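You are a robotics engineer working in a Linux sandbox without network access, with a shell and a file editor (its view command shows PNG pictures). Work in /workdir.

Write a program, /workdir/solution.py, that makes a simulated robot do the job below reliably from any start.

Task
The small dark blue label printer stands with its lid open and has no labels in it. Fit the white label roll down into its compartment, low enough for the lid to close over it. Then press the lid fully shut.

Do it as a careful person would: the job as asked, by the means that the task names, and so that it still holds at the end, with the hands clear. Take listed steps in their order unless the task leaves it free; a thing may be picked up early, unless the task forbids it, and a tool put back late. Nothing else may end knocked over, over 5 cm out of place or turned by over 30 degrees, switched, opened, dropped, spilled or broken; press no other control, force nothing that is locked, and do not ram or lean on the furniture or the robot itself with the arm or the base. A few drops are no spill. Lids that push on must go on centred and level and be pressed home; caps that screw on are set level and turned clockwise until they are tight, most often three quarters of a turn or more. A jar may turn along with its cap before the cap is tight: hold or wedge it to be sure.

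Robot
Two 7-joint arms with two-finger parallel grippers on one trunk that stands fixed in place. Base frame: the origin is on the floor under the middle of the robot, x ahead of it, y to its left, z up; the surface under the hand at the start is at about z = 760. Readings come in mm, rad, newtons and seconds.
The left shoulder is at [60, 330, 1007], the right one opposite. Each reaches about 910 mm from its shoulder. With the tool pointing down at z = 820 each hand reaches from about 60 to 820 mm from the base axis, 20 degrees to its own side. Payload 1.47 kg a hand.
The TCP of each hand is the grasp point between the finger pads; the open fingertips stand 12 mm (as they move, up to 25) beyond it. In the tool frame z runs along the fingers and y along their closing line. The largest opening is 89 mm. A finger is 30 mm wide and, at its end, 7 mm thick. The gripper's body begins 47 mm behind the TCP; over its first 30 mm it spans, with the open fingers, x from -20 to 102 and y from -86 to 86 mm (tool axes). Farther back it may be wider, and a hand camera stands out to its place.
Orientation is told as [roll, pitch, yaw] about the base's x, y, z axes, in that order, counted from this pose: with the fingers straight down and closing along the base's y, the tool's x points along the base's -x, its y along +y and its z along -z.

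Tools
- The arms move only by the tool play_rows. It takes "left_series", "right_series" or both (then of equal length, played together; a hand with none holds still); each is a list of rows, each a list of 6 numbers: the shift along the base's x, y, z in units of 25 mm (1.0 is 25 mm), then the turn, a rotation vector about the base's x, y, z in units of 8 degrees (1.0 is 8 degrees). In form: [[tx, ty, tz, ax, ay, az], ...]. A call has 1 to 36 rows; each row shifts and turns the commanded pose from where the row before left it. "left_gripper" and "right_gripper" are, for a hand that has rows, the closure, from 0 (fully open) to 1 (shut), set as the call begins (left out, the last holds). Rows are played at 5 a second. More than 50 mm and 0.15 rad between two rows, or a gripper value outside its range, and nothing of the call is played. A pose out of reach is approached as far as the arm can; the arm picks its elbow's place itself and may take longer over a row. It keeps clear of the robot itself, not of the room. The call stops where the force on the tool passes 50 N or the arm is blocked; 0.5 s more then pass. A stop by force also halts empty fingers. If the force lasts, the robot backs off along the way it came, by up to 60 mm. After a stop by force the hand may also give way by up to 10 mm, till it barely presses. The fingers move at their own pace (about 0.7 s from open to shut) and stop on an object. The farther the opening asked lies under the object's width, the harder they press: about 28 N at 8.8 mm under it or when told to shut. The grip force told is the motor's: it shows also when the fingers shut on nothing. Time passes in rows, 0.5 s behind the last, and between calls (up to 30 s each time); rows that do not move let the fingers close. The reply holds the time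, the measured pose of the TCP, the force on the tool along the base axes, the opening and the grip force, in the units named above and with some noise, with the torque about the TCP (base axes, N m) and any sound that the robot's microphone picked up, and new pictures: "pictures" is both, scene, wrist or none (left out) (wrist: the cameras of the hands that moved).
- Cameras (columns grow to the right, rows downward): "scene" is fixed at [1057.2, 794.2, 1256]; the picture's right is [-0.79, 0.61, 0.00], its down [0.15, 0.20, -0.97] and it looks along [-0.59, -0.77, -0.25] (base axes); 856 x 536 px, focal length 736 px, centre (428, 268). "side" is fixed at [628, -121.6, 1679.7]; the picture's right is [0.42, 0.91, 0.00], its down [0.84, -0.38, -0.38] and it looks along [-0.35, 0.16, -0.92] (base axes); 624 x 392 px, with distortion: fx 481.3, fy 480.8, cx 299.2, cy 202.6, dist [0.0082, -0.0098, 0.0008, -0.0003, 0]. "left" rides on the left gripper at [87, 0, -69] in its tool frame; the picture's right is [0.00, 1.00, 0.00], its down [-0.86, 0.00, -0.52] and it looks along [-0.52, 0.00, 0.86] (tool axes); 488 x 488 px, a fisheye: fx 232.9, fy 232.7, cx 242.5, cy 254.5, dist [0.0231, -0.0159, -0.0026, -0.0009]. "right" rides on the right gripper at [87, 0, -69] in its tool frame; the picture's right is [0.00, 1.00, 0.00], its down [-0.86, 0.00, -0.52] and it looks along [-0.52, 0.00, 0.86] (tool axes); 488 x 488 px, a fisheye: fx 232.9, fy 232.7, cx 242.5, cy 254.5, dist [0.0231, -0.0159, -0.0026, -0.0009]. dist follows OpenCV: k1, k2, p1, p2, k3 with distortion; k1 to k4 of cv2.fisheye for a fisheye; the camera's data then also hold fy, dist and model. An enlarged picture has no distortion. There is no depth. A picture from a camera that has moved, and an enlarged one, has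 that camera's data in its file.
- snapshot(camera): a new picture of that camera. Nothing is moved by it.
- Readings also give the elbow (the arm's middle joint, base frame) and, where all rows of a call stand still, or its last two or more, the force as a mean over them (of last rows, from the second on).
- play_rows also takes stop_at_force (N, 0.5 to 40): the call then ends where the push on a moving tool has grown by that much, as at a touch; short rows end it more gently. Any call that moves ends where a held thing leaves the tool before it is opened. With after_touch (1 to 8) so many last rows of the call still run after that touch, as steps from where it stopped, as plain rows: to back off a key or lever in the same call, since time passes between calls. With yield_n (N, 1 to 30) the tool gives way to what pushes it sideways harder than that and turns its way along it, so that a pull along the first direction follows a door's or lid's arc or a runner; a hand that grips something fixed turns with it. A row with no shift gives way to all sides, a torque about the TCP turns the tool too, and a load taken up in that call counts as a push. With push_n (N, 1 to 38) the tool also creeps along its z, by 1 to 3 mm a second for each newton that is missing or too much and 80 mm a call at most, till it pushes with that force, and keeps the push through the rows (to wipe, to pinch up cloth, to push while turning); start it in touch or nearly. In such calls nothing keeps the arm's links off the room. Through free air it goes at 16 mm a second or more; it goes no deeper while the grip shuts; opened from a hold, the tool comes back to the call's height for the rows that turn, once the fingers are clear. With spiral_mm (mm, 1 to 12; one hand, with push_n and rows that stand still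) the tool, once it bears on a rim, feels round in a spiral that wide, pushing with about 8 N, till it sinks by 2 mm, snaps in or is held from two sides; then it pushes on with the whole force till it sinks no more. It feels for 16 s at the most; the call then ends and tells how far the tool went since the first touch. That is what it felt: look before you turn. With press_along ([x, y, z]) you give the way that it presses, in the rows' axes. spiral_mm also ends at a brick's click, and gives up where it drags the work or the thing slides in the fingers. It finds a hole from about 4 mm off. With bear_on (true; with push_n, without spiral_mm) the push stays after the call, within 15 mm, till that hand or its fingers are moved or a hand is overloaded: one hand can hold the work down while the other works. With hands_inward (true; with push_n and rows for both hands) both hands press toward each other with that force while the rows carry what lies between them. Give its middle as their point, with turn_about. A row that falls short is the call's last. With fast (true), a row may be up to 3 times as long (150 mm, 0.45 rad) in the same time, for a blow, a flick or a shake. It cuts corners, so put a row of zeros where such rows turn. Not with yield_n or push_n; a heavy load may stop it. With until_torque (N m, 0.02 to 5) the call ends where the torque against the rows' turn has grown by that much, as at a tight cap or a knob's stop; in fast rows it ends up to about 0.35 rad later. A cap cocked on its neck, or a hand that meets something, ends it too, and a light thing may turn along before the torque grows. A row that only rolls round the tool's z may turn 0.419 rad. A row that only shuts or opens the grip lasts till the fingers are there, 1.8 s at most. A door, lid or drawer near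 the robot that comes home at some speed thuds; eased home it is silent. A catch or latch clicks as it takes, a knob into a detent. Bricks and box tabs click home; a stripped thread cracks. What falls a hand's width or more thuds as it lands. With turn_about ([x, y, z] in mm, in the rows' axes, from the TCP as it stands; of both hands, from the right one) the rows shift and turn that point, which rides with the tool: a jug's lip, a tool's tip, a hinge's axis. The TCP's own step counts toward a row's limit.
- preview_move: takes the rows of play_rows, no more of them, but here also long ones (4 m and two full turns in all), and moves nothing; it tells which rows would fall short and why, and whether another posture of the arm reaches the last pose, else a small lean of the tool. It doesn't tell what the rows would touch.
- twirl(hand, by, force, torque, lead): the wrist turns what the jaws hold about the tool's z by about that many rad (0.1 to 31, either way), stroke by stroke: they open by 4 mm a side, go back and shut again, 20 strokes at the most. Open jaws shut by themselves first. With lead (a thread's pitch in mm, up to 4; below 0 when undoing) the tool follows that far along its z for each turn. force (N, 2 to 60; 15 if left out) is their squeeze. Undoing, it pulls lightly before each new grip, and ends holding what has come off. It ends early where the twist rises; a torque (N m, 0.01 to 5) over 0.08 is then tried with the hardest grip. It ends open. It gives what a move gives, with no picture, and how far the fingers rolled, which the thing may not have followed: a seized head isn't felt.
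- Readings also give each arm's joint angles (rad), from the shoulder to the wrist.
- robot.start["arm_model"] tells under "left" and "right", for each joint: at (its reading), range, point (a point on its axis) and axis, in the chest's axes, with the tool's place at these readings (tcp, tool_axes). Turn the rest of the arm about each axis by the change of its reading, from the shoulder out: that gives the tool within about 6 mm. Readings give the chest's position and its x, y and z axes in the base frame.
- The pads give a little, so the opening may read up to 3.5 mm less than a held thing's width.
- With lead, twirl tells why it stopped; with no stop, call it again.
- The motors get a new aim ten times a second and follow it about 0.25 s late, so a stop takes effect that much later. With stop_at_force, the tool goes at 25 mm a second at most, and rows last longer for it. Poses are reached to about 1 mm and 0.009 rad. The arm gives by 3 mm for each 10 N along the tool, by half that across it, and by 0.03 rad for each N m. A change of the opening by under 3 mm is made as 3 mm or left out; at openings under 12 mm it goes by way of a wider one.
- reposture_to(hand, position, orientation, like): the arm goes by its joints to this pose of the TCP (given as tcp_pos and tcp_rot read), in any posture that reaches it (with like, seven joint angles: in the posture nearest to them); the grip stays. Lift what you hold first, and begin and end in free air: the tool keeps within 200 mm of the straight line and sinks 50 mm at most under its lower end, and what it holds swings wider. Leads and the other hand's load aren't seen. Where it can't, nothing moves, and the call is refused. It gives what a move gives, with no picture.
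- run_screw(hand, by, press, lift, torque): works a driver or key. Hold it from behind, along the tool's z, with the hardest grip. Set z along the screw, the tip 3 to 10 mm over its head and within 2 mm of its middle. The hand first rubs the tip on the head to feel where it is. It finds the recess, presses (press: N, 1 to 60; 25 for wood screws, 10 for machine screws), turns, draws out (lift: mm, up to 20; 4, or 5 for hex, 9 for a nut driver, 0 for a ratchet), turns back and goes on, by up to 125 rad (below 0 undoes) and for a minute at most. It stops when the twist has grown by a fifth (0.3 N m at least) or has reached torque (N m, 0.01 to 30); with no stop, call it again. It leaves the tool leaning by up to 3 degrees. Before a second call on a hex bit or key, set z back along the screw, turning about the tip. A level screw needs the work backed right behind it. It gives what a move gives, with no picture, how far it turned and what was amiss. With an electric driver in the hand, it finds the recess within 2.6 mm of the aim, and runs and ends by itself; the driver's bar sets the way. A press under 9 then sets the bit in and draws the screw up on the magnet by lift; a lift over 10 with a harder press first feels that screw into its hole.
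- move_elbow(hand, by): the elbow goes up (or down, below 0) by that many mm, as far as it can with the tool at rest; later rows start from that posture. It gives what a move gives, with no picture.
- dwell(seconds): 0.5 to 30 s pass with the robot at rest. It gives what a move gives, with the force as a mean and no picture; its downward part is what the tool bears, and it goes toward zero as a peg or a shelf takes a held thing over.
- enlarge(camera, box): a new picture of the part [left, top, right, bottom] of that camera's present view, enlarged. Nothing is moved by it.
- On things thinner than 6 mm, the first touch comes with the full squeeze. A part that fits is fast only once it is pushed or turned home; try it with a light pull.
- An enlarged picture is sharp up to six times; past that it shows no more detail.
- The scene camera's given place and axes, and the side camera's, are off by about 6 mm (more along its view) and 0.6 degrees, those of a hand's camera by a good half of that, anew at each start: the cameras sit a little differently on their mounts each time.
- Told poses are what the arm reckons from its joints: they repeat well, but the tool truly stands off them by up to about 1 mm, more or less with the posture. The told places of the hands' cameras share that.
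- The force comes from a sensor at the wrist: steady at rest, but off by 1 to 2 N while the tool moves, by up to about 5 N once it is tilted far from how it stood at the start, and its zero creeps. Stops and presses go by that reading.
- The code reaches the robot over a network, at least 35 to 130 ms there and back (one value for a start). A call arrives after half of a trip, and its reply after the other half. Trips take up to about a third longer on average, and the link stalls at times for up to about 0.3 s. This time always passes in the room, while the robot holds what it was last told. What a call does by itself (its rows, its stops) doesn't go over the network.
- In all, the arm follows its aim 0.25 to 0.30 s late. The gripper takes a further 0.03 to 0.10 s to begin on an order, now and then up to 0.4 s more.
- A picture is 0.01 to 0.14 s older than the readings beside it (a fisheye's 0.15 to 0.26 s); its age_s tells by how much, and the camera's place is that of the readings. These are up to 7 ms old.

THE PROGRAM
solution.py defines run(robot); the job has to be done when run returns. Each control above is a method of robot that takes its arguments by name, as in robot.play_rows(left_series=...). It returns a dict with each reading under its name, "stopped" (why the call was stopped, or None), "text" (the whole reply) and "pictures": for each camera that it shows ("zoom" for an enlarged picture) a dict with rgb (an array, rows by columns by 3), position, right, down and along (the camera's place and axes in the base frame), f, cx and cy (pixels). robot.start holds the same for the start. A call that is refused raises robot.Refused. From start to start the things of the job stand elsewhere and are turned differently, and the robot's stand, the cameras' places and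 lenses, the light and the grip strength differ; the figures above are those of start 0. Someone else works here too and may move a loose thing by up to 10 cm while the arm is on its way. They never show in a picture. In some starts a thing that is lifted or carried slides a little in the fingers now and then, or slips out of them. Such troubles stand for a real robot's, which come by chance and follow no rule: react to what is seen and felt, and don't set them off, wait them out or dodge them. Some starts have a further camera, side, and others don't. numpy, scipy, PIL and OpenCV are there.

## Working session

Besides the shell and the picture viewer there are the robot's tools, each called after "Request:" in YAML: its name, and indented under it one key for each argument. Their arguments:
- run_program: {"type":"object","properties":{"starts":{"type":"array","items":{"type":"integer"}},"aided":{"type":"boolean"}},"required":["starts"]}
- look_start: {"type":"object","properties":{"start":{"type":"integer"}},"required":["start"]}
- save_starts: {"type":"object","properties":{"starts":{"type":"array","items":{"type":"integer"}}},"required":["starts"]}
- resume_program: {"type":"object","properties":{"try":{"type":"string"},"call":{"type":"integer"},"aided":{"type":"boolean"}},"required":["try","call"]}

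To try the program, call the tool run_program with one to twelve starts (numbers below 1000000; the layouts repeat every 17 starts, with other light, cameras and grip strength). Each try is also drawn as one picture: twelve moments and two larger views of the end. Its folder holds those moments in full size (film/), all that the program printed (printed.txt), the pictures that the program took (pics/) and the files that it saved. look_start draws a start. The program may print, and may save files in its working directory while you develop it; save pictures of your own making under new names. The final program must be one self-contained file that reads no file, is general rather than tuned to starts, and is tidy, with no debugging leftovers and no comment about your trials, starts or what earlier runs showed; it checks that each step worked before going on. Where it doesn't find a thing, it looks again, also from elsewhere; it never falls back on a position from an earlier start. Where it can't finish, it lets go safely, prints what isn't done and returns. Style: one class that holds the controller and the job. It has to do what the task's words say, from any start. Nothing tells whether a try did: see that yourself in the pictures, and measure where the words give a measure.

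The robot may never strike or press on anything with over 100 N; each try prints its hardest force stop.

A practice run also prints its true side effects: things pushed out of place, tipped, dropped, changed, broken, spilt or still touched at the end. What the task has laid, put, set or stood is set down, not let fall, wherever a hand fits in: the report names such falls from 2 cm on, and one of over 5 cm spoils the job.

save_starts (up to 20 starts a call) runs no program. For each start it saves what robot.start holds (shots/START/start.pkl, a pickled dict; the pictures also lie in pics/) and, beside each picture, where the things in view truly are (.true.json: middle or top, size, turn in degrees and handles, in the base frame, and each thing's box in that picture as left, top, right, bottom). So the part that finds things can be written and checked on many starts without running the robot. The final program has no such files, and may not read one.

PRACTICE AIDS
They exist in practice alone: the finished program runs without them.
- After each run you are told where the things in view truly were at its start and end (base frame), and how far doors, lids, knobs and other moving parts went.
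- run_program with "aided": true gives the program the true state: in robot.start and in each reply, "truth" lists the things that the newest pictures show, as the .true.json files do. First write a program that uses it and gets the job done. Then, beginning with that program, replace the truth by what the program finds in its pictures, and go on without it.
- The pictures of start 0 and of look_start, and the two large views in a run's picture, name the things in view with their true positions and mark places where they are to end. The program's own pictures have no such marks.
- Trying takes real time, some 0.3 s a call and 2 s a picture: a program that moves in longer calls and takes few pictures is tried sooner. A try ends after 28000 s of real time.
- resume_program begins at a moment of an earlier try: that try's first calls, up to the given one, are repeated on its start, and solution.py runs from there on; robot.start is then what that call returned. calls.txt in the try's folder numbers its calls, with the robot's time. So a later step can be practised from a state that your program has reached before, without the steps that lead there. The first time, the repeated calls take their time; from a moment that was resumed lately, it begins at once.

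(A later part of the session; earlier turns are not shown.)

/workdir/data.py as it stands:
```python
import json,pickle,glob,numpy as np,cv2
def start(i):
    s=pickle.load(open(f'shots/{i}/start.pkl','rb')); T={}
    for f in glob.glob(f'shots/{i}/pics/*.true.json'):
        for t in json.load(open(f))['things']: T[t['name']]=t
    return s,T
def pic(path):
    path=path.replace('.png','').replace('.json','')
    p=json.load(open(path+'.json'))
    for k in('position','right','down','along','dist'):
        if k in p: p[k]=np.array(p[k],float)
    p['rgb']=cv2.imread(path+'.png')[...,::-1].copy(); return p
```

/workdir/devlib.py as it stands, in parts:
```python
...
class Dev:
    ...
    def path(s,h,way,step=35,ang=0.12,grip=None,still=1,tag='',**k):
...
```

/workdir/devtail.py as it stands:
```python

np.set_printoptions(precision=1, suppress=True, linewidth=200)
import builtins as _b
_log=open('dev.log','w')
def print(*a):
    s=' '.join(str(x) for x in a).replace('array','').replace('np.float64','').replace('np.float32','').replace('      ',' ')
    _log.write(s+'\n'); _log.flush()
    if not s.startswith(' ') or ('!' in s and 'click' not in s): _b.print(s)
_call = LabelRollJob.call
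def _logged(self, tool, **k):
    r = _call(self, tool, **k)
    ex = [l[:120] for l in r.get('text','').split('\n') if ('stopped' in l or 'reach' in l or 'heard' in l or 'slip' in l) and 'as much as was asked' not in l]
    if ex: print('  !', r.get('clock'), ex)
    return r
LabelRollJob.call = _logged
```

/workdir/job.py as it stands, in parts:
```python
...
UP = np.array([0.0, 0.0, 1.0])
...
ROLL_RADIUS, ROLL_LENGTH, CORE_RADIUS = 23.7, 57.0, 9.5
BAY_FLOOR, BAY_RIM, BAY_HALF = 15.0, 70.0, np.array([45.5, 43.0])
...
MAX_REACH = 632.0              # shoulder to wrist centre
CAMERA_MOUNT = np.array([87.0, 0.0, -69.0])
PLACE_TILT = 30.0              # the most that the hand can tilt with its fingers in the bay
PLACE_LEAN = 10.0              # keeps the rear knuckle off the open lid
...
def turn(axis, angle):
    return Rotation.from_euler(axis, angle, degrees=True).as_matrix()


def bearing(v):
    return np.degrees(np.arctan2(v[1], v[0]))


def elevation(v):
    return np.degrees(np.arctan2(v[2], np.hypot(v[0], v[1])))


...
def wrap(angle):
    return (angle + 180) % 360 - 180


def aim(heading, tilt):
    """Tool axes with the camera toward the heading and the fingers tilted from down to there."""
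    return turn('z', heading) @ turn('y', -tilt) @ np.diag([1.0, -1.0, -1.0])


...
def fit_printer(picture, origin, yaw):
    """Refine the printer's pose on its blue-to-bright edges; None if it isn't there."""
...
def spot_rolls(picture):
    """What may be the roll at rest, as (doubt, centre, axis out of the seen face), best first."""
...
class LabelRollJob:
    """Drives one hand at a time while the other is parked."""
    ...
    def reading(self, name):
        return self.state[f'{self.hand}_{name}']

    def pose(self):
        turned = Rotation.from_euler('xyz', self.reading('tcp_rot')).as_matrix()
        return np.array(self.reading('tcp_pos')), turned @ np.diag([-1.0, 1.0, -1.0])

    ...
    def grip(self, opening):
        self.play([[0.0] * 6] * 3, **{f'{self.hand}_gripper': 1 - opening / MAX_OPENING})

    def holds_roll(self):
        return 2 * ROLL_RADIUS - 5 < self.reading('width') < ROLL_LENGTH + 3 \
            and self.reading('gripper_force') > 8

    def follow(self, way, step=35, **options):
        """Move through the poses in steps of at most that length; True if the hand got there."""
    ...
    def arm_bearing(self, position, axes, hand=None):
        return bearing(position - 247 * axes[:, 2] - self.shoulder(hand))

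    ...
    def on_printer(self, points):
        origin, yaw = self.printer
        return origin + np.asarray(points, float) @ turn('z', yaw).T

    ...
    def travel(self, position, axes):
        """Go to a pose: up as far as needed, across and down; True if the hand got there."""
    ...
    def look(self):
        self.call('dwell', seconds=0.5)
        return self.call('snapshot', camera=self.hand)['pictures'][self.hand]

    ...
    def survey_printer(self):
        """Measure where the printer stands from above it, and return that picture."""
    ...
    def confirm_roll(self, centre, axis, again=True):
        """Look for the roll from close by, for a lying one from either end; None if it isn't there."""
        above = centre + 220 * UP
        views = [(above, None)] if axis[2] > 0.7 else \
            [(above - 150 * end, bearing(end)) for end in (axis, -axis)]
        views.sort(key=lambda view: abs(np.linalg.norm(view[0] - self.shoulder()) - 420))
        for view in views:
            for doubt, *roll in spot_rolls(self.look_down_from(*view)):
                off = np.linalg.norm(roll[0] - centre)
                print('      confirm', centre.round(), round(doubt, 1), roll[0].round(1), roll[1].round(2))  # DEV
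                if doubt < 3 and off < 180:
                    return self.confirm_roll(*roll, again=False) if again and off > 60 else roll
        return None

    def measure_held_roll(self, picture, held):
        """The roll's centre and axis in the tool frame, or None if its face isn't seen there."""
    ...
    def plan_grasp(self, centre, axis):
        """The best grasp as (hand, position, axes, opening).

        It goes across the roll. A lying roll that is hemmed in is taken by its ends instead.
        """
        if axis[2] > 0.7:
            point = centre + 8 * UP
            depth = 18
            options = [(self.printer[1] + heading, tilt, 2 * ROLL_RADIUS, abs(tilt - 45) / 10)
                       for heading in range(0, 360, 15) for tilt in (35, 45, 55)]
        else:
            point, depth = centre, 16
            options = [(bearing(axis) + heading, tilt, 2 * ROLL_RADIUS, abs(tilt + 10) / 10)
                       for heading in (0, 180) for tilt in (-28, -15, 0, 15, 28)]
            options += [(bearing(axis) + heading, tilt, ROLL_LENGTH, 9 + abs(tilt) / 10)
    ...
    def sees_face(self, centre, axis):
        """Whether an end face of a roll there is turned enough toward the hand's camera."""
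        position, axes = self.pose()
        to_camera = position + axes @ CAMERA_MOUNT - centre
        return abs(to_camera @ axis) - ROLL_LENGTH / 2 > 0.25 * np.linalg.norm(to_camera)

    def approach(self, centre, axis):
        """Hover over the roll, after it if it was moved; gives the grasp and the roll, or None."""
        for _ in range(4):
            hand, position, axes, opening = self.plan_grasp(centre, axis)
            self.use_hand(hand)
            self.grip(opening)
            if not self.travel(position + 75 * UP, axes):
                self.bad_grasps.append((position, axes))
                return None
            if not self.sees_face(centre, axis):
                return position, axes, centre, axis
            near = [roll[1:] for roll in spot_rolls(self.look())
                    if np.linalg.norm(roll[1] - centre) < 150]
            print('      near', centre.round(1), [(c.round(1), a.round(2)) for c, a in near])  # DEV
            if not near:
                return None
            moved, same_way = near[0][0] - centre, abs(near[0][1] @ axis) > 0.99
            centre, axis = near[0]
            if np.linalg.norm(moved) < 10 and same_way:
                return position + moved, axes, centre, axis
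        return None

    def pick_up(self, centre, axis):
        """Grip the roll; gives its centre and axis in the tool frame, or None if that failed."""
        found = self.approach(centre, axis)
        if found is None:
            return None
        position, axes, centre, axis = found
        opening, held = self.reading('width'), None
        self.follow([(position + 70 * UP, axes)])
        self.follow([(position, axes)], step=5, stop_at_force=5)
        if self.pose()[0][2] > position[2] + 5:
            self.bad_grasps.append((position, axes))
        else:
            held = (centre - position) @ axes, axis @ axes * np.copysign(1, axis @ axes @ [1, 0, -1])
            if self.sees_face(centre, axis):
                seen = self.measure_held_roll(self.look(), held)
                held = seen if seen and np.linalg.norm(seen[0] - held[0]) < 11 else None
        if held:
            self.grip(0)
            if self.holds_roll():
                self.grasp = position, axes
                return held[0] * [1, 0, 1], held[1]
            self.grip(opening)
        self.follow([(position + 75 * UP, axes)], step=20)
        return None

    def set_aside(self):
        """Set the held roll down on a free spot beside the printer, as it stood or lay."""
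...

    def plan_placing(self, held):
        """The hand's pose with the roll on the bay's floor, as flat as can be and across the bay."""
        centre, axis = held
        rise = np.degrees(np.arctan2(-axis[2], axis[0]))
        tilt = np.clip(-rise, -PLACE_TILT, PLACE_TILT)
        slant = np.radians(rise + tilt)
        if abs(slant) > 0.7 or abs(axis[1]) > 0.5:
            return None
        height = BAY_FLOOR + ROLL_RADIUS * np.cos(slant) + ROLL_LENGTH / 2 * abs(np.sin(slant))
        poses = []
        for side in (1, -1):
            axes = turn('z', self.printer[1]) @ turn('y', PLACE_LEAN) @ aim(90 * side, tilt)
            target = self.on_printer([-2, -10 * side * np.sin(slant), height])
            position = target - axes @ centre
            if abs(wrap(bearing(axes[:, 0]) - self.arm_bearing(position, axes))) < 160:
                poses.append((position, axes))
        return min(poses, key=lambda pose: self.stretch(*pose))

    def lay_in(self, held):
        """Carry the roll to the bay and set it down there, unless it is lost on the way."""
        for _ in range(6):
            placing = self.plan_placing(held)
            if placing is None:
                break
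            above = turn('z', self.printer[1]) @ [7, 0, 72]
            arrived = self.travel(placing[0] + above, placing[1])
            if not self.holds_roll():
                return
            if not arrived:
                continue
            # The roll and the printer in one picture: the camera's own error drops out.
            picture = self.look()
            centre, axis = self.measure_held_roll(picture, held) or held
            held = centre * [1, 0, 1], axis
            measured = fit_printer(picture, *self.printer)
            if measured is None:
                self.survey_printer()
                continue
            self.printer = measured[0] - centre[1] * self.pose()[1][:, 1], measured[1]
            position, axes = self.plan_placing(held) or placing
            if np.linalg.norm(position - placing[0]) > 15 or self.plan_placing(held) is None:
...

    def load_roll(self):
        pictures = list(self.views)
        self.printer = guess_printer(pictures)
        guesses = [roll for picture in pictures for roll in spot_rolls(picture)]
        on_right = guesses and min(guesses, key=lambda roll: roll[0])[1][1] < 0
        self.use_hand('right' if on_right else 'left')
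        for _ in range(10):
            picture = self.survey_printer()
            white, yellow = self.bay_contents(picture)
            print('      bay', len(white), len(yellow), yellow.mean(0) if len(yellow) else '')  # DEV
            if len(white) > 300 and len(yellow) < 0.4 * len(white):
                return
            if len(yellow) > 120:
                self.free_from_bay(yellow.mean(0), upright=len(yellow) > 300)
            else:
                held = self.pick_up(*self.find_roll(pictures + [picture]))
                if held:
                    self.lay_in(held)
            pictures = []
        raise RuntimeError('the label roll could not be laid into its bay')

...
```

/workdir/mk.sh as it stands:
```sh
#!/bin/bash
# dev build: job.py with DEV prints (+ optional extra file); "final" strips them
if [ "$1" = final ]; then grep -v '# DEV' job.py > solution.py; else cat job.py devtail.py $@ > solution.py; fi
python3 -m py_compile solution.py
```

View /workdir/tmp/a.png

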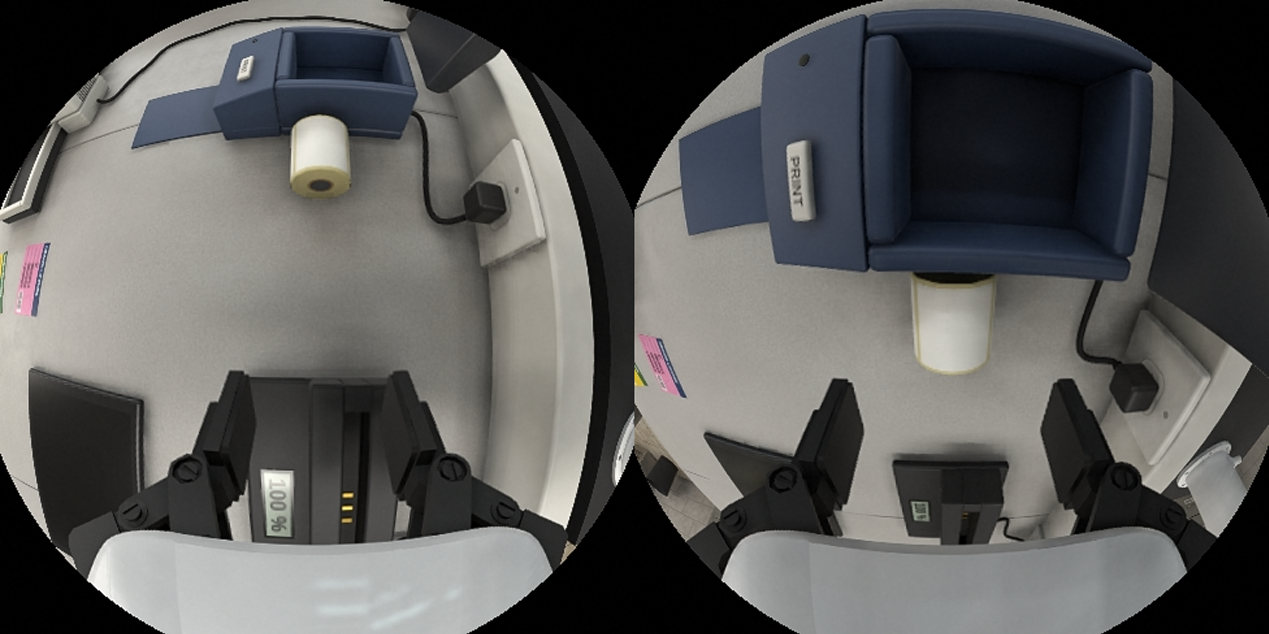

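```bash
cd /workdir && python3 - <<'EOF'
s=open('job.py').read()
def rep(a,b):
    global s
    assert s.count(a)==1,a
    s=s.replace(a,b)
rep('''            if not self.sees_face(centre, axis):
                return position, axes, centre, axis
            near = [roll[1:] for roll in spot_rolls(self.look())
                    if np.linalg.norm(roll[1] - centre) < 150]
''','''            rolls = spot_rolls(self.look()) if self.sees_face(centre, axis) else []
            near = [roll[1:] for roll in rolls if np.linalg.norm(roll[1] - centre) < 150]
''')
rep('''            if not near:
                return None
            moved,''','''            if not near:
                # The faces of a lying roll may be hidden or in the shade; an upright one is gone.
                return None if stands(axis) else (position, axes, centre, axis)
            moved,''')
rep('''                seen = self.measure_held_roll(self.look(), held)
                held = seen if seen and np.linalg.norm(seen[0] - held[0]) < 11 else None
''','''                seen = self.measure_held_roll(self.look(), held) or (None if stands(axis) else held)
                held = seen if seen and np.linalg.norm(seen[0] - held[0]) < 11 else None
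''')
rep("if axis[2] > 0.7:\n","if stands(axis):\n")
rep("if axis[2] > 0.7 else","if stands(axis) else")
rep('''def aim(heading''','''def stands(axis):
    return axis[2] > 0.7


def aim(heading''')
open('job.py','w').write(s)
EOF
cat > tmp/scen.py <<'EOF'
SCEN={4:[('put',20,92,28,90,-30)],
      12:[('slip',.65)],15:[('slip',.6)],16:[('slip',.7)],3:[('slip',.6)],14:[('slip',.55)]}
EOF
./mk.sh fault.py tmp/scen.py
```

```text
(no output)
```

Request:
run_program:
  starts: [4,12,15,16,3,14]
  aided: true

```text
start 4: the program ran to its end; ended at 131 s after 60 calls; force stops 0; side effects: none; picture: runs/016_start4/film.png
truly, at the start (base frame, mm): label roll middle [632.0, 190.0, 788.0], turned 97.0 degrees; label printer roll bay top [513.0, -80.0, 775.0], turned 90.0 degrees; label printer cover middle [427.0, -80.0, 887.0], turned to 105.0 degrees (shut 0.0, open 105.0); mail time stamp middle [540.0, 650.0, 830.0], turned 90.0 degrees; mail time stamp plug middle [395.0, 730.0, 805.0], turned 90.0 degrees; mail time stamp cord middle [425.0, 704.0, 770.0]; tablet dock plug middle [395.0, 430.0, 805.0], turned 90.0 degrees; card scanner plug middle [395.0, -260.0, 805.0], turned 90.0 degrees; tablet dock cord middle [438.0, 392.0, 767.0]; label printer plug middle [395.0, 60.0, 805.0], turned 90.0 degrees; label printer print key middle [598.0, -65.0, 823.0], slid to -0.0 (shut 0.0, open 2.0); label printer middle [598.0, -80.0, 795.0], turned 90.0 degrees; label printer cord middle [431.0, 5.0, 768.0]; letter middle [750.0, 630.0, 762.0], turned 93.0 degrees
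truly, at the end (base frame, mm): label printer cover middle [512.0, -80.0, 842.0], turned to -0.0 degrees (shut 0.0, open 105.0); label printer print key middle [598.0, -65.0, 823.0], slid to -0.0 (shut 0.0, open 2.0); label printer middle [598.0, -80.0, 795.0], turned 90.0 degrees; label printer cord middle [431.0, 5.0, 768.0]; label printer plug middle [395.0, 60.0, 805.0], turned 90.0 degrees; card scanner cord middle [637.0, -252.0, 764.0]; card scanner plug middle [395.0, -260.0, 805.0], turned 90.0 degrees; copier plug middle [395.0, -430.0, 805.0], turned 90.0 degrees; card scanner middle [903.0, -140.0, 796.0], turned 90.0 degrees; card scanner scan key middle [928.0, -138.0, 823.0], slid to -0.0 (shut 0.0, open 2.0); expired licence middle [870.0, 100.0, 760.0], turned 85.0 degrees; tablet dock middle [530.0, 300.0, 787.0], turned 90.0 degrees; tablet dock contact pins middle [510.0, 300.0, 774.0], slid to -0.0 (shut 0.0, open 3.0); copier cord middle [540.0, -472.0, 767.0]; banded bundle of forms middle [150.0, -720.0, 992.0], turned 90.0 degrees
truly, parts that move: label printer cover turns from 0 (shut) to 105 (open) degrees: 105 at the start, -0 to 105 on the way, -0 at the end; label printer print key slides from 0 (shut) to 2 (open) mm: -0 at the start, -0 to -0 on the way, -0 at the end; tablet dock contact pins slides from 0 (shut) to 3 (open) mm: -0 at the start, -0 to -0 on the way, -0 at the end; card scanner scan key slides from 0 (shut) to 2 (open) mm: -0 at the start, -0 to -0 on the way, -0 at the end
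layout 4 [('put', 20, 92, 28, 90, -30)]
found 21.1 [633. 191. 789.] [0. 0. 1.]
put 47.9 [534.0, 18.0, 784.0] tilt 90 yaw -180.0
found 60.2 [535.  20. 786.] [-0.  1.  0.]
after lay_in 93.2 [511.0, -79.0, 799.0] tilt 90 yaw 0.0
Done: the roll lies in its bay and the lid is latched.

start 12: the program ran to its end; ended at 120 s after 61 calls; force stops 0; side effects: none; picture: runs/016_start12/film.png
truly, at the start (base frame, mm): label roll middle [794.0, 155.0, 788.0], turned -10.0 degrees; label printer roll bay top [563.0, -80.0, 775.0], turned 90.0 degrees; label printer cover middle [477.0, -80.0, 887.0], turned to 105.0 degrees (shut 0.0, open 105.0); label printer plug middle [445.0, 60.0, 805.0], turned 90.0 degrees; card scanner plug middle [445.0, -260.0, 805.0], turned 90.0 degrees; label printer cord middle [481.0, 5.0, 768.0]; tablet dock middle [580.0, 300.0, 787.0], turned 90.0 degrees; tablet dock plug middle [445.0, 430.0, 805.0], turned 90.0 degrees; tablet dock cord middle [488.0, 392.0, 767.0]
truly, at the end (base frame, mm): label roll middle [557.0, -78.0, 799.0], turned -1.0 degrees; label printer roll bay top [563.0, -80.0, 775.0], turned 90.0 degrees; label printer cover middle [562.0, -80.0, 842.0], turned to -0.0 degrees (shut 0.0, open 105.0); label printer print key middle [649.0, -65.0, 823.0], slid to -0.0 (shut 0.0, open 2.0); label printer middle [648.0, -80.0, 795.0], turned 90.0 degrees; card scanner cord middle [687.0, -252.0, 764.0]; label printer cord middle [481.0, 5.0, 768.0]; card scanner plug middle [445.0, -260.0, 805.0], turned 90.0 degrees; label printer plug middle [445.0, 60.0, 805.0], turned 90.0 degrees; card scanner middle [953.0, -140.0, 796.0], turned 90.0 degrees; copier plug middle [445.0,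 -430.0, 805.0], turned 90.0 degrees; card scanner scan key middle [978.0, -138.0, 823.0], slid to -0.0 (shut 0.0, open 2.0); tablet dock plug middle [445.0, 430.0, 805.0], turned 90.0 degrees; copier cord middle [590.0, -472.0, 767.0]; expired licence middle [920.0, 100.0, 760.0], turned 85.0 degrees; left credenza top drawer middle [823.0, -300.0, 615.0], slid to 0.0 (shut 0.0, open 503.0)
truly, parts that move: label printer cover turns from 0 (shut) to 105 (open) degrees: 105 at the start, -0 to 105 on the way, -0 at the end; label printer print key slides from 0 (shut) to 2 (open) mm: -0 at the start, -0 to -0 on the way, -0 at the end; card scanner scan key slides from 0 (shut) to 2 (open) mm: -0 at the start, -0 to -0 on the way, -0 at the end; tablet dock contact pins slides from 0 (shut) to 3 (open) mm: -0 at the start, -0 to -0 on the way, -0 at the end; left credenza top drawer slides from 0 (shut) to 503 (open) mm: 0 at the start, 0 to 0 on the way, 0 at the end
layout 12 [('slip', 0.65)]
found 17.8 [797. 157. 786.] [-0. -0.  1.]
drop at [668.  36. 907.]
  ! 36.1 ['heard: thud']
fell 37.7 [706.0, 13.0, 784.0] tilt 90 yaw 108.0
after lay_in 37.7 [706.0, 13.0, 784.0] tilt 90 yaw 108.0
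found 50.8 [709.  15. 781.] [-0.9 -0.3  0. ]
after lay_in 79.2 [557.0, -78.0, 799.0] tilt 90 yaw -1.0
Done: the roll lies in its bay and the lid is latched.

start 15: the program ran to its end; ended at 121 s after 66 calls; force stops 0; side effects: none; picture: runs/016_start15/film.png
truly, at the start (base frame, mm): label roll middle [745.0, 73.0, 788.0], turned -107.0 degrees; label printer roll bay top [563.0, -80.0, 775.0], turned 90.0 degrees; label printer cover middle [477.0, -80.0, 887.0], turned to 105.0 degrees (shut 0.0, open 105.0); label printer plug middle [445.0, 60.0, 805.0], turned 90.0 degrees; card scanner plug middle [445.0, -260.0, 805.0], turned 90.0 degrees; label printer cord middle [481.0, 5.0, 768.0]; copier plug middle [445.0, -430.0, 805.0], turned 90.0 degrees; tablet dock middle [580.0, 300.0, 787.0], turned 90.0 degrees; label printer print key middle [648.0, -65.0, 823.0], slid to -0.0 (shut 0.0, open 2.0); label printer middle [648.0, -80.0, 795.0], turned 90.0 degrees; tablet dock plug middle [445.0, 430.0, 805.0], turned 90.0 degrees
truly, at the end (base frame, mm): label printer cover middle [562.0, -80.0, 842.0], turned to -0.0 degrees (shut 0.0, open 105.0); label printer print key middle [649.0, -65.0, 823.0], slid to -0.0 (shut 0.0, open 2.0); label printer middle [648.0, -80.0, 795.0], turned 90.0 degrees; label printer cord middle [481.0, 5.0, 768.0]; label printer plug middle [445.0, 60.0, 805.0], turned 90.0 degrees; card scanner cord middle [687.0, -252.0, 764.0]; card scanner plug middle [445.0, -260.0, 805.0], turned 90.0 degrees; card scanner middle [953.0, -140.0, 796.0], turned 90.0 degrees; card scanner scan key middle [978.0, -138.0, 823.0], slid to -0.0 (shut 0.0, open 2.0); copier plug middle [445.0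, -430.0, 805.0], turned 90.0 degrees; expired licence middle [920.0, 100.0, 760.0], turned 85.0 degrees; tablet dock middle [580.0, 300.0, 787.0], turned 90.0 degrees; copier cord middle [590.0, -472.0, 767.0]; banded bundle of forms middle [200.0, -720.0, 992.0], turned 90.0 degrees
truly, parts that move: label printer cover turns from 0 (shut) to 105 (open) degrees: 105 at the start, -0 to 105 on the way, -0 at the end; label printer print key slides from 0 (shut) to 2 (open) mm: -0 at the start, -0 to -0 on the way, -0 at the end; card scanner scan key slides from 0 (shut) to 2 (open) mm: -0 at the start, -0 to -0 on the way, -0 at the end
layout 15 [('slip', 0.6)]
found 18.0 [743.  77. 782.] [-0. -0.  1.]
drop at [657.  16. 921.]
fell 36.9 [657.0, 48.0, 784.0] tilt 90 yaw 167.0
after lay_in 36.9 [657.0, 48.0, 784.0] tilt 90 yaw 167.0
found 49.7 [660.  55. 779.] [0.2 1.  0. ]
after lay_in 84.1 [563.0, -82.0, 799.0] tilt 90 yaw 180.0
Done: the roll lies in its bay and the lid is latched.

start 16: the program ran to its end; ended at 115 s after 60 calls; force stops 0; side effects: none; picture: runs/016_start16/film.png
truly, at the start (base frame, mm): label roll middle [740.0, 101.0, 788.0], turned -128.0 degrees; label printer roll bay top [513.0, -30.0, 775.0], turned 90.0 degrees; label printer cover middle [427.0, -30.0, 887.0], turned to 105.0 degrees (shut 0.0, open 105.0); card scanner plug middle [395.0, -210.0, 805.0], turned 90.0 degrees; label printer plug middle [395.0, 110.0, 805.0], turned 90.0 degrees; label printer middle [597.0, -30.0, 795.0], turned 90.0 degrees; label printer print key middle [598.0, -15.0, 823.0], slid to -0.0 (shut 0.0, open 2.0); label printer cord middle [431.0, 55.0, 768.0]; copier plug middle [395.0, -380.0, 805.0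], turned 90.0 degrees; tablet dock middle [530.0, 350.0, 787.0], turned 90.0 degrees; card scanner cord middle [637.0, -202.0, 764.0]; tablet dock plug middle [395.0, 480.0, 805.0], turned 90.0 degrees
truly, at the end (base frame, mm): label roll middle [504.0, -30.0, 799.0], turned 179.0 degrees; label printer cover middle [512.0, -30.0, 842.0], turned to -0.0 degrees (shut 0.0, open 105.0); label printer print key middle [598.0, -15.0, 823.0], slid to -0.0 (shut 0.0, open 2.0); label printer middle [598.0, -30.0, 795.0], turned 90.0 degrees; label printer cord middle [431.0, 55.0, 768.0]; label printer plug middle [395.0, 110.0, 805.0], turned 90.0 degrees; card scanner cord middle [637.0, -202.0, 764.0]; card scanner plug middle [395.0, -210.0, 805.0], turned 90.0 degrees; copier plug middle [395.0, -380.0, 805.0], turned 90.0 degrees; card scanner middle [902.0, -90.0, 796.0], turned 90.0 degrees; card scanner scan key middle [928.0, -88.0, 823.0], slid to -0.0 (shut 0.0, open 2.0); expired licence middle [870.0, 150.0, 760.0], turned 85.0 degrees; banded bundle of forms middle [150.0, -670.0, 992.0], turned 90.0 degrees; tablet dock middle [530.0, 350.0, 787.0], turned 90.0 degrees; copier cord middle [540.0, -423.0, 767.0]; left credenza top drawer middle [773.0, -250.0, 615.0], slid to 0.0 (shut 0.0, open 503.0)
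truly, parts that move: label printer cover turns from 0 (shut) to 105 (open) degrees: 105 at the start, -0 to 105 on the way, -0 at the end; label printer print key slides from 0 (shut) to 2 (open) mm: -0 at the start, -0 to -0 on the way, -0 at the end; card scanner scan key slides from 0 (shut) to 2 (open) mm: -0 at the start, -0 to -0 on the way, -0 at the end; left credenza top drawer slides from 0 (shut) to 503 (open) mm: 0 at the start, 0 to 0 on the way, 0 at the end
layout 16 [('slip', 0.7)]
found 17.9 [738. 101. 789.] [-0.  0.  1.]
drop at [599.  29. 910.]
fell 37.4 [724.0, 73.0, 784.0] tilt 90 yaw -63.0
after lay_in 37.4 [724.0, 73.0, 784.0] tilt 90 yaw -63.0
found 51.1 [723.  72. 785.] [-0.9 -0.5  0. ]
after lay_in 79.5 [504.0, -30.0, 799.0] tilt 90 yaw 179.0
Done: the roll lies in its bay and the lid is latched.

start 3: the program ran to its end; ended at 461 s after 312 calls; force stops 0; side effects: none; picture: runs/016_start3/film.png
truly, at the start (base frame, mm): label roll middle [685.0, 253.0, 788.0], turned 94.0 degrees; label printer roll bay top [563.0, -130.0, 775.0], turned 90.0 degrees; label printer cover middle [477.0, -130.0, 887.0], turned to 105.0 degrees (shut 0.0, open 105.0); card scanner plug middle [445.0, -310.0, 805.0], turned 90.0 degrees; copier plug middle [445.0, -480.0, 805.0], turned 90.0 degrees; label printer plug middle [445.0, 10.0, 805.0], turned 90.0 degrees; label printer middle [648.0, -130.0, 795.0], turned 90.0 degrees; label printer cord middle [481.0, -45.0, 768.0]; label printer print key middle [648.0, -115.0, 823.0], slid to -0.0 (shut 0.0, open 2.0); tablet dock plug middle [445.0, 380.0, 805.0], turned 90.0 degrees; tablet dock middle [580.0, 250.0, 787.0], turned 90.0 degrees; tablet dock contact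 pins middle [560.0, 250.0, 774.0], slid to -0.0 (shut 0.0, open 3.0); tablet dock cord middle [488.0, 342.0, 767.0]
truly, at the end (base frame, mm): label roll middle [613.0, 12.0, 784.0], turned 59.0 degrees; label printer roll bay top [563.0, -130.0, 775.0], turned 90.0 degrees; label printer cover middle [477.0, -130.0, 887.0], turned to 105.0 degrees (shut 0.0, open 105.0); label printer print key middle [648.0, -115.0, 823.0], slid to -0.0 (shut 0.0, open 2.0); label printer middle [648.0, -130.0, 795.0], turned 90.0 degrees; label printer plug middle [445.0, 10.0, 805.0], turned 90.0 degrees; label printer cord middle [481.0, -45.0, 768.0]; tablet dock middle [580.0, 250.0, 787.0], turned 90.0 degrees; tablet dock contact pins middle [560.0, 250.0, 774.0], slid to -0.0 (shut 0.0, open 3.0); expired licence middle [920.0, 50.0, 760.0], turned 85.0 degrees; card scanner cord middle [687.0, -302.0, 764.0]; claims tablet middle [830.0, 280.0, 765.0], turned 174.0 degrees; card scanner plug middle [445.0, -310.0, 805.0], turned 90.0 degrees; tablet dock cord middle [488.0, 342.0, 767.0]; copier plug middle [445.0, -480.0, 805.0], turned 90.0 degrees; card scanner middle [953.0, -190.0, 796.0], turned 90.0 degrees
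truly, parts that move: label printer cover turns from 0 (shut) to 105 (open) degrees: 105 at the start, 105 to 105 on the way, 105 at the end; label printer print key slides from 0 (shut) to 2 (open) mm: -0 at the start, -0 to -0 on the way, -0 at the end; tablet dock contact pins slides from 0 (shut) to 3 (open) mm: -0 at the start, -0 to -0 on the way, -0 at the end
reach, approached as far as the arm can: row 2 (row 2: the arm is stretched; short by 5.0 mm and 0.052 ']
  ! 354.9 ['left hand out of reach, approached as far as the arm can: row 2 (row 2: the arm is stretched; short by 6.0 mm and 0.052 ']
  ! 356.0 ['left hand out of reach, approached as far as the arm can: row 2 (row 2: the arm is stretched; short by 5.0 mm and 0.052 ']
  ! 357.0 ['left hand out of reach, approached as far as the arm can: row 2 (row 2: the arm is stretched; short by 11.0 mm and 0.105']
after lay_in 367.9 [613.0, 13.0, 784.0] tilt 90 yaw 60.0
found 380.1 [618.  15. 784.] [-0.9  0.5  0. ]
  ! 397.4 ['left hand out of reach, approached as far as the arm can: row 19 (row 19: the arm is stretched; short by 5.0 mm and 0.05']
  ! 398.5 ['left hand out of reach, approached as far as the arm can: row 2 (row 2: the arm is stretched; short by 7.0 mm and 0.087 ']
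  ! 399.6 ['left hand out of reach, approached as far as the arm can: row 2 (row 2: the arm is stretched; short by 5.0 mm and 0.035 ']
  ! 400.7 ['left hand out of reach, approached as far as the arm can: row 2 (row 2: the arm is stretched; short by 5.0 mm and 0.052 ']
  ! 402.0 ['left hand out of reach, approached as far as the arm can: row 2 (row 2: the arm is stretched; short by 10.0 mm and 0.105']
  ! 403.1 ['left hand out of reach, approached as far as the arm can: row 2 (row 2: the arm is stretched; short by 10.0 mm and 0.07 ']
after lay_in 414.1 [614.0, 13.0, 784.0] tilt 90 yaw 59.0
found 426.7 [619.  15. 784.] [-0.9  0.5  0. ]
  ! 444.4 ['left hand out of reach, approached as far as the arm can: row 19 (row 19: the arm is stretched; short by 7.0 mm and 0.08']
  ! 445.5 ['left hand out of reach, approached as far as the arm can: row 2 (row 2: the arm is stretched; short by 7.0 mm and 0.105 ']
  ! 446.5 ['left hand out of reach, approached as far as the arm can: row 2 (row 2: the arm is stretched; short by 6.0 mm and 0.052 ']
  ! 447.6 ['left hand out of reach, approached as far as the arm can: row 2 (row 2: the arm is stretched; short by 6.0 mm and 0.07 r']
  ! 448.7 ['left hand out of reach, approached as far as the arm can: row 2 (row 2: the arm is stretched; short by 5.0 mm and 0.052 ']
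  ! 449.7 ['left hand out of reach, approached as far as the arm can: row 2 (row 2: the arm is stretched; short by 5.0 mm and 0.052 ']
after lay_in 460.6 [613.0, 12.0, 784.0] tilt 90 yaw 59.0
Not done: the roll is not loaded and the lid is not shut (the label roll could not be laid into its bay).

start 14: the program ran to its end; ended at 118 s after 62 calls; force stops 0; side effects: none; picture: runs/016_start14/film.png
truly, at the start (base frame, mm): label roll middle [602.0, 65.0, 788.0], turned -81.0 degrees; label printer roll bay top [513.0, -80.0, 775.0], turned 90.0 degrees; label printer cover middle [427.0, -80.0, 887.0], turned to 105.0 degrees (shut 0.0, open 105.0); card scanner plug middle [395.0, -260.0, 805.0], turned 90.0 degrees; label printer plug middle [395.0, 60.0, 805.0], turned 90.0 degrees; label printer middle [598.0, -80.0, 795.0], turned 90.0 degrees; label printer print key middle [598.0, -65.0, 823.0], slid to -0.0 (shut 0.0, open 2.0); label printer cord middle [431.0, 5.0, 768.0]; copier plug middle [395.0, -430.0, 805.0], turned 90.0 degrees
truly, at the end (base frame, mm): label roll middle [511.0, -79.0, 799.0], turned 178.0 degrees; label printer roll bay top [513.0, -80.0, 775.0], turned 90.0 degrees; label printer cover middle [512.0, -80.0, 842.0], turned to -0.0 degrees (shut 0.0, open 105.0); label printer print key middle [598.0, -65.0, 823.0], slid to -0.0 (shut 0.0, open 2.0); label printer middle [598.0, -80.0, 795.0], turned 90.0 degrees; label printer cord middle [431.0, 5.0, 768.0]; label printer plug middle [395.0, 60.0, 805.0], turned 90.0 degrees; card scanner cord middle [637.0, -252.0, 764.0]; card scanner plug middle [395.0, -260.0, 805.0], turned 90.0 degrees; copier plug middle [395.0, -430.0,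 805.0], turned 90.0 degrees; card scanner middle [903.0, -140.0, 796.0], turned 90.0 degrees; card scanner scan key middle [928.0, -138.0, 823.0], slid to -0.0 (shut 0.0, open 2.0); expired licence middle [870.0, 100.0, 760.0], turned 85.0 degrees; tablet dock middle [530.0, 300.0, 787.0], turned 90.0 degrees; copier cord middle [540.0, -472.0, 767.0]; banded bundle of forms middle [150.0, -720.0, 992.0], turned 90.0 degrees
truly, parts that move: label printer cover turns from 0 (shut) to 105 (open) degrees: 105 at the start, -0 to 105 on the way, -0 at the end; label printer print key slides from 0 (shut) to 2 (open) mm: -0 at the start, -0 to -0 on the way, -0 at the end; card scanner scan key slides from 0 (shut) to 2 (open) mm: -0 at the start, -0 to -0 on the way, -0 at the end
layout 14 [('slip', 0.55)]
found 17.4 [603.  68. 790.] [0. 0. 1.]
drop at [569.  32. 910.]
  ! 35.2 ['heard: thud']
fell 37.0 [564.0, 7.0, 788.0] tilt 0 yaw -28.0
after lay_in 37.0 [564.0, 7.0, 788.0] tilt 0 yaw -28.0
found 47.3 [566.   9. 792.] [-0.  0.  1.]
after lay_in 80.8 [511.0, -79.0, 799.0] tilt 90 yaw 178.0
Done: the roll lies in its bay and the lid is latched.
```

```bash
cd /workdir && for s in 3; do echo == $s; cut -c1-170 runs/016_start$s/dev.log | head -40; done
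```

```text
== 3
layout 3 [('slip', 0.6)]
 fit_printer [ 565.8 -128.2  761.9] -0.0 [(0.93), (1.0)]
 bay 0 0 
 confirm [685. 254. 789.] 0.4 [687.3 255.9 788.8] [0. 0. 1.]
found 18.4 [687. 256. 789.] [0. 0. 1.]
 grasp cost 0.1 left [675. 256. 810.] 0 45 75.4
 near [687.3 255.9 788.8] [(([686.8, 256.4, 788.9]), ([-0., -0.,  1.]))]
 held [-5.4 -0.1 23.2] [ 0.7  0.  -0.7] 0.19 True
drop at [622.  64. 909.]
  ! 36.8 ['heard: thud']
fell 38.4 [662.0, 48.0, 784.0] tilt 90 yaw 116.0
after lay_in 38.4 [662.0, 48.0, 784.0] tilt 90 yaw 116.0
 fit_printer [ 566.1 -128.1  761.7] 0.0 [(0.94), (1.0)]
 bay 0 0 
 confirm [648.  35. 784.] 1.6 [664.6  49.2 781.7] [-0.9 -0.4  0. ]
found 56.9 [665.  49. 782.] [-0.9 -0.4  0. ]
 grasp cost 1.3 left [665.  49. 798.] 25 0 75.4
 near [664.6  49.2 781.7] [(([664.7,  48.4, 787.7]), ([0.9, 0.5, 0. ]))]
 held [-0.  -0.3 17. ] [ 1. -0. -0.] 0.65 True
  ! 73.6 ['left hand out of reach, approached as far as the arm can: row 12 (row 12: the arm is stretched; short by 6.0 mm and 0.03']
  ! 74.7 ['left hand out of reach, approached as far as the arm can: row 2 (row 2: the arm is stretched; short by 13.0 mm and 0.07 ']
  ! 75.7 ['left hand out of reach, approached as far as the arm can: row 2 (row 2: the arm is stretched; short by 8.0 mm and 0.035 ']
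  ! 76.8 ['left hand out of reach, approached as far as the arm can: row 2 (row 2: the arm is stretched; short by 9.0 mm and 0.052 ']
  ! 77.9 ['left hand out of reach, approached as far as the arm can: row 2 (row 2: the arm is stretched; short by 16.0 mm and 0.087']
  ! 78.9 ['left hand out of reach, approached as far as the arm can: row 2 (row 2: the arm is stretched; short by 16.0 mm and 0.087']
after lay_in 89.7 [613.0, 11.0, 784.0] tilt 90 yaw 60.0
 fit_printer [ 565.5 -128.2  762. ] -0.0 [(0.84), (1.0)]
 bay 0 0 
 confirm [618.  13. 782.] 1.2 [617.6  13.2 784.2] [-0.9  0.5  0. ]
found 102.4 [618.  13. 784.] [-0.9  0.5  0. ]
 grasp cost 1.0 left [618.  13. 800.] -31 0 75.4
 near [617.6  13.2 784.2] [(([615.8,  11.2, 788.2]), ([ 0.9, -0.5,  0. ]))]
 held [-0.4 -0.2 17.7] [ 1. -0. -0.] 0.68 True
  ! 119.7 ['left hand out of reach, approached as far as the arm can: row 19 (row 19: the arm is stretched; short by 4.0 mm and 0.05']
  ! 121.0 ['left hand out of reach, approached as far as the arm can: row 2 (row 2: the arm is stretched; short by 7.0 mm and 0.087 ']
  ! 122.0 ['left hand out of reach, approached as far as the arm can: row 2 (row 2: the arm is stretched; short by 5.0 mm and 0.035 ']
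  ! 123.1 ['left hand out of reach, approached as far as the arm can: row 2 (row 2: the arm is stretched; short by 6.0 mm and 0.052 ']
  ! 124.2 ['left hand out of reach, approached as far as the arm can: row 2 (row 2: the arm is stretched; short by 11.0 mm and 0.105']
  ! 125.2 ['left hand out of reach, approached as far as the arm can: row 2 (row 2: the arm is stretched; short by 11.0 mm and 0.087']
after lay_in 136.0 [613.0, 11.0, 784.0] tilt 90 yaw 60.0
```

```bash
cd /workdir && python3 - <<'EOF'
s=open('job.py').read()
a=s.index('    def plan_placing'); b=s.index('    def load_roll')
s=s[:a]+'''    def plan_placing(self, held):
        """The hand's pose with the roll across the bay's floor, as flat as the arm allows, or None."""
        centre, axis = held
        rise = np.degrees(np.arctan2(-axis[2], axis[0]))
        plans = []
        for side, tilt in itertools.product((1, -1), range(-PLACE_TILT, PLACE_TILT + 1, 5)):
            slant = np.radians(rise + tilt)
            height = BAY_FLOOR + ROLL_RADIUS * np.cos(slant) + ROLL_LENGTH / 2 * abs(np.sin(slant))
            axes = turn('z', self.printer[1]) @ turn('y', PLACE_LEAN) @ aim(90 * side, tilt)
            position = self.on_printer([-2, -10 * side * np.sin(slant), height]) - axes @ centre
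            twist = abs(wrap(bearing(axes[:, 0]) - self.arm_bearing(position, axes)))
            stretch = self.stretch(position + 80 * UP, axes)
            if abs(slant) < 0.7 and abs(axis[1]) < 0.5 and twist < 160 and stretch < MAX_REACH:
                plans.append((abs(slant) + stretch / 1000 + twist / 2000, position, axes))
        return min(plans, key=lambda plan: plan[0])[1:] if plans else None

    def lay_in(self, held):
        """Carry the roll to the bay and set it down there, unless it is lost on the way."""
        for _ in range(6):
            rough = self.plan_placing(held)
            if rough is None:
                break
            above = turn('z', self.printer[1]) @ [7, 0, 72]
            arrived = self.travel(rough[0] + above, rough[1])
            if not self.holds_roll():
                return
            if not arrived:
                continue
            # The roll and the printer in one picture: the camera's own error drops out.
            picture = self.look()
            centre, axis = self.measure_held_roll(picture, held) or held
            held = centre * [1, 0, 1], axis
            measured = fit_printer(picture, *self.printer)
            if measured is None:
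                self.survey_printer()
                continue
            self.printer = measured[0] - centre[1] * self.pose()[1][:, 1], measured[1]
            fine = self.plan_placing(held)
            if not fine or np.linalg.norm(fine[0] - rough[0]) > 15 \\
                    or fine[1][:, 0] @ rough[1][:, 0] < 0.95:
                continue
            position, axes = fine
            self.follow([(position + above, axes)], step=10)
            self.follow([(position - above / 4, axes)], step=3, stop_at_force=4)
            print('      contact', (self.pose()[0] - position).round(1), self.reading('wrist_force'))  # DEV
            seated = self.pose()[0][2] < position[2] + 17
            if seated and self.holds_roll():
                self.grip(2 * ROLL_RADIUS + 6)
            self.follow([(position + above, axes)], step=12)
            if not self.holds_roll():
                return
        self.set_aside()

'''+s[b:]
s=s.replace("PLACE_TILT = 30.0              #","PLACE_TILT = 30                #")
open('job.py','w').write(s)
EOF
cat > tmp/t5.py <<'EOF'
import sys; sys.path.insert(0,'.')
import numpy as np, job
from data import *
np.set_printoptions(precision=1,suppress=True,linewidth=200)
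class R: pass
for L in (3,8,7,0):
    s,T=start(L)[:2]; r=R(); r.start=s
    j=job.LabelRollJob(r); b=np.array(T['label printer roll bay']['top'])-[0,0,15]; j.printer=(b+0.,0.)
    for hand in job.HANDS:
        j.hand=hand; out=[]
        for rise in (55,45,35,15,0,-15,-28):
            held=np.array([-3,0,20.]),np.array([np.cos(np.radians(rise)),0,-np.sin(np.radians(rise))])
            p=j.plan_placing(held)
            out.append(None if p is None else (rise,round(job.bearing(p[1][:,0])),round(job.elevation(p[1][:,0])),round(j.stretch(p[0]+80*job.UP,p[1]))))
        print(L,hand,out)
EOF
python3 tmp/t5.py
```

```text
3 left [(55, 96, -29, 566), (45, 96, -29, 564), (35, 96, -29, 563), (15, 93, -15, 606), (0, -88, 10, 626), (-15, -87, 15, 610), (-28, -84, 29, 566)]
3 right [(55, -96, -29, 482), (45, -96, -29, 481), (35, -96, -29, 480), (15, -93, -15, 502), (0, 90, 0, 529), (-15, 87, 15, 504), (-28, 84, 29, 482)]
8 left [(55, 96, -29, 521), (45, 96, -29, 520), (35, 96, -29, 519), (15, 93, -15, 556), (0, -90, 0, 600), (-15, -87, 15, 559), (-28, -84, 29, 521)]
8 right [(55, -96, -29, 501), (45, -96, -29, 500), (35, -96, -29, 499), (15, -93, -15, 531), (0, 90, 0, 569), (-15, 87, 15, 534), (-28, 84, 29, 501)]
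7 left [(55, 96, -29, 432), (45, 96, -29, 431), (35, 96, -29, 429), (15, 93, -15, 471), (0, -90, 0, 521), (-15, -87, 15, 475), (-28, -84, 29, 432)]
7 right [(55, -96, -29, 409), (45, -96, -29, 408), (35, -96, -29, 406), (15, -93, -15, 443), (0, 90, 0, 487), (-15, 87, 15, 446), (-28, 84, 29, 408)]
0 left [(55, 96, -29, 499), (45, 96, -29, 497), (35, 96, -29, 496), (15, 93, -15, 538), (0, -90, 0, 589), (-15, -87, 15, 542), (-28, -84, 29, 498)]
0 right [(55, -96, -29, 442), (45, -96, -29, 441), (35, -96, -29, 440), (15, -93, -15, 469), (0, 90, 0, 505), (-15, 87, 15, 471), (-28, 84, 29, 441)]
```

```bash
cd /workdir && ./mk.sh && cp job.py tmp/job_v2.py
```

```text
(no output)
```

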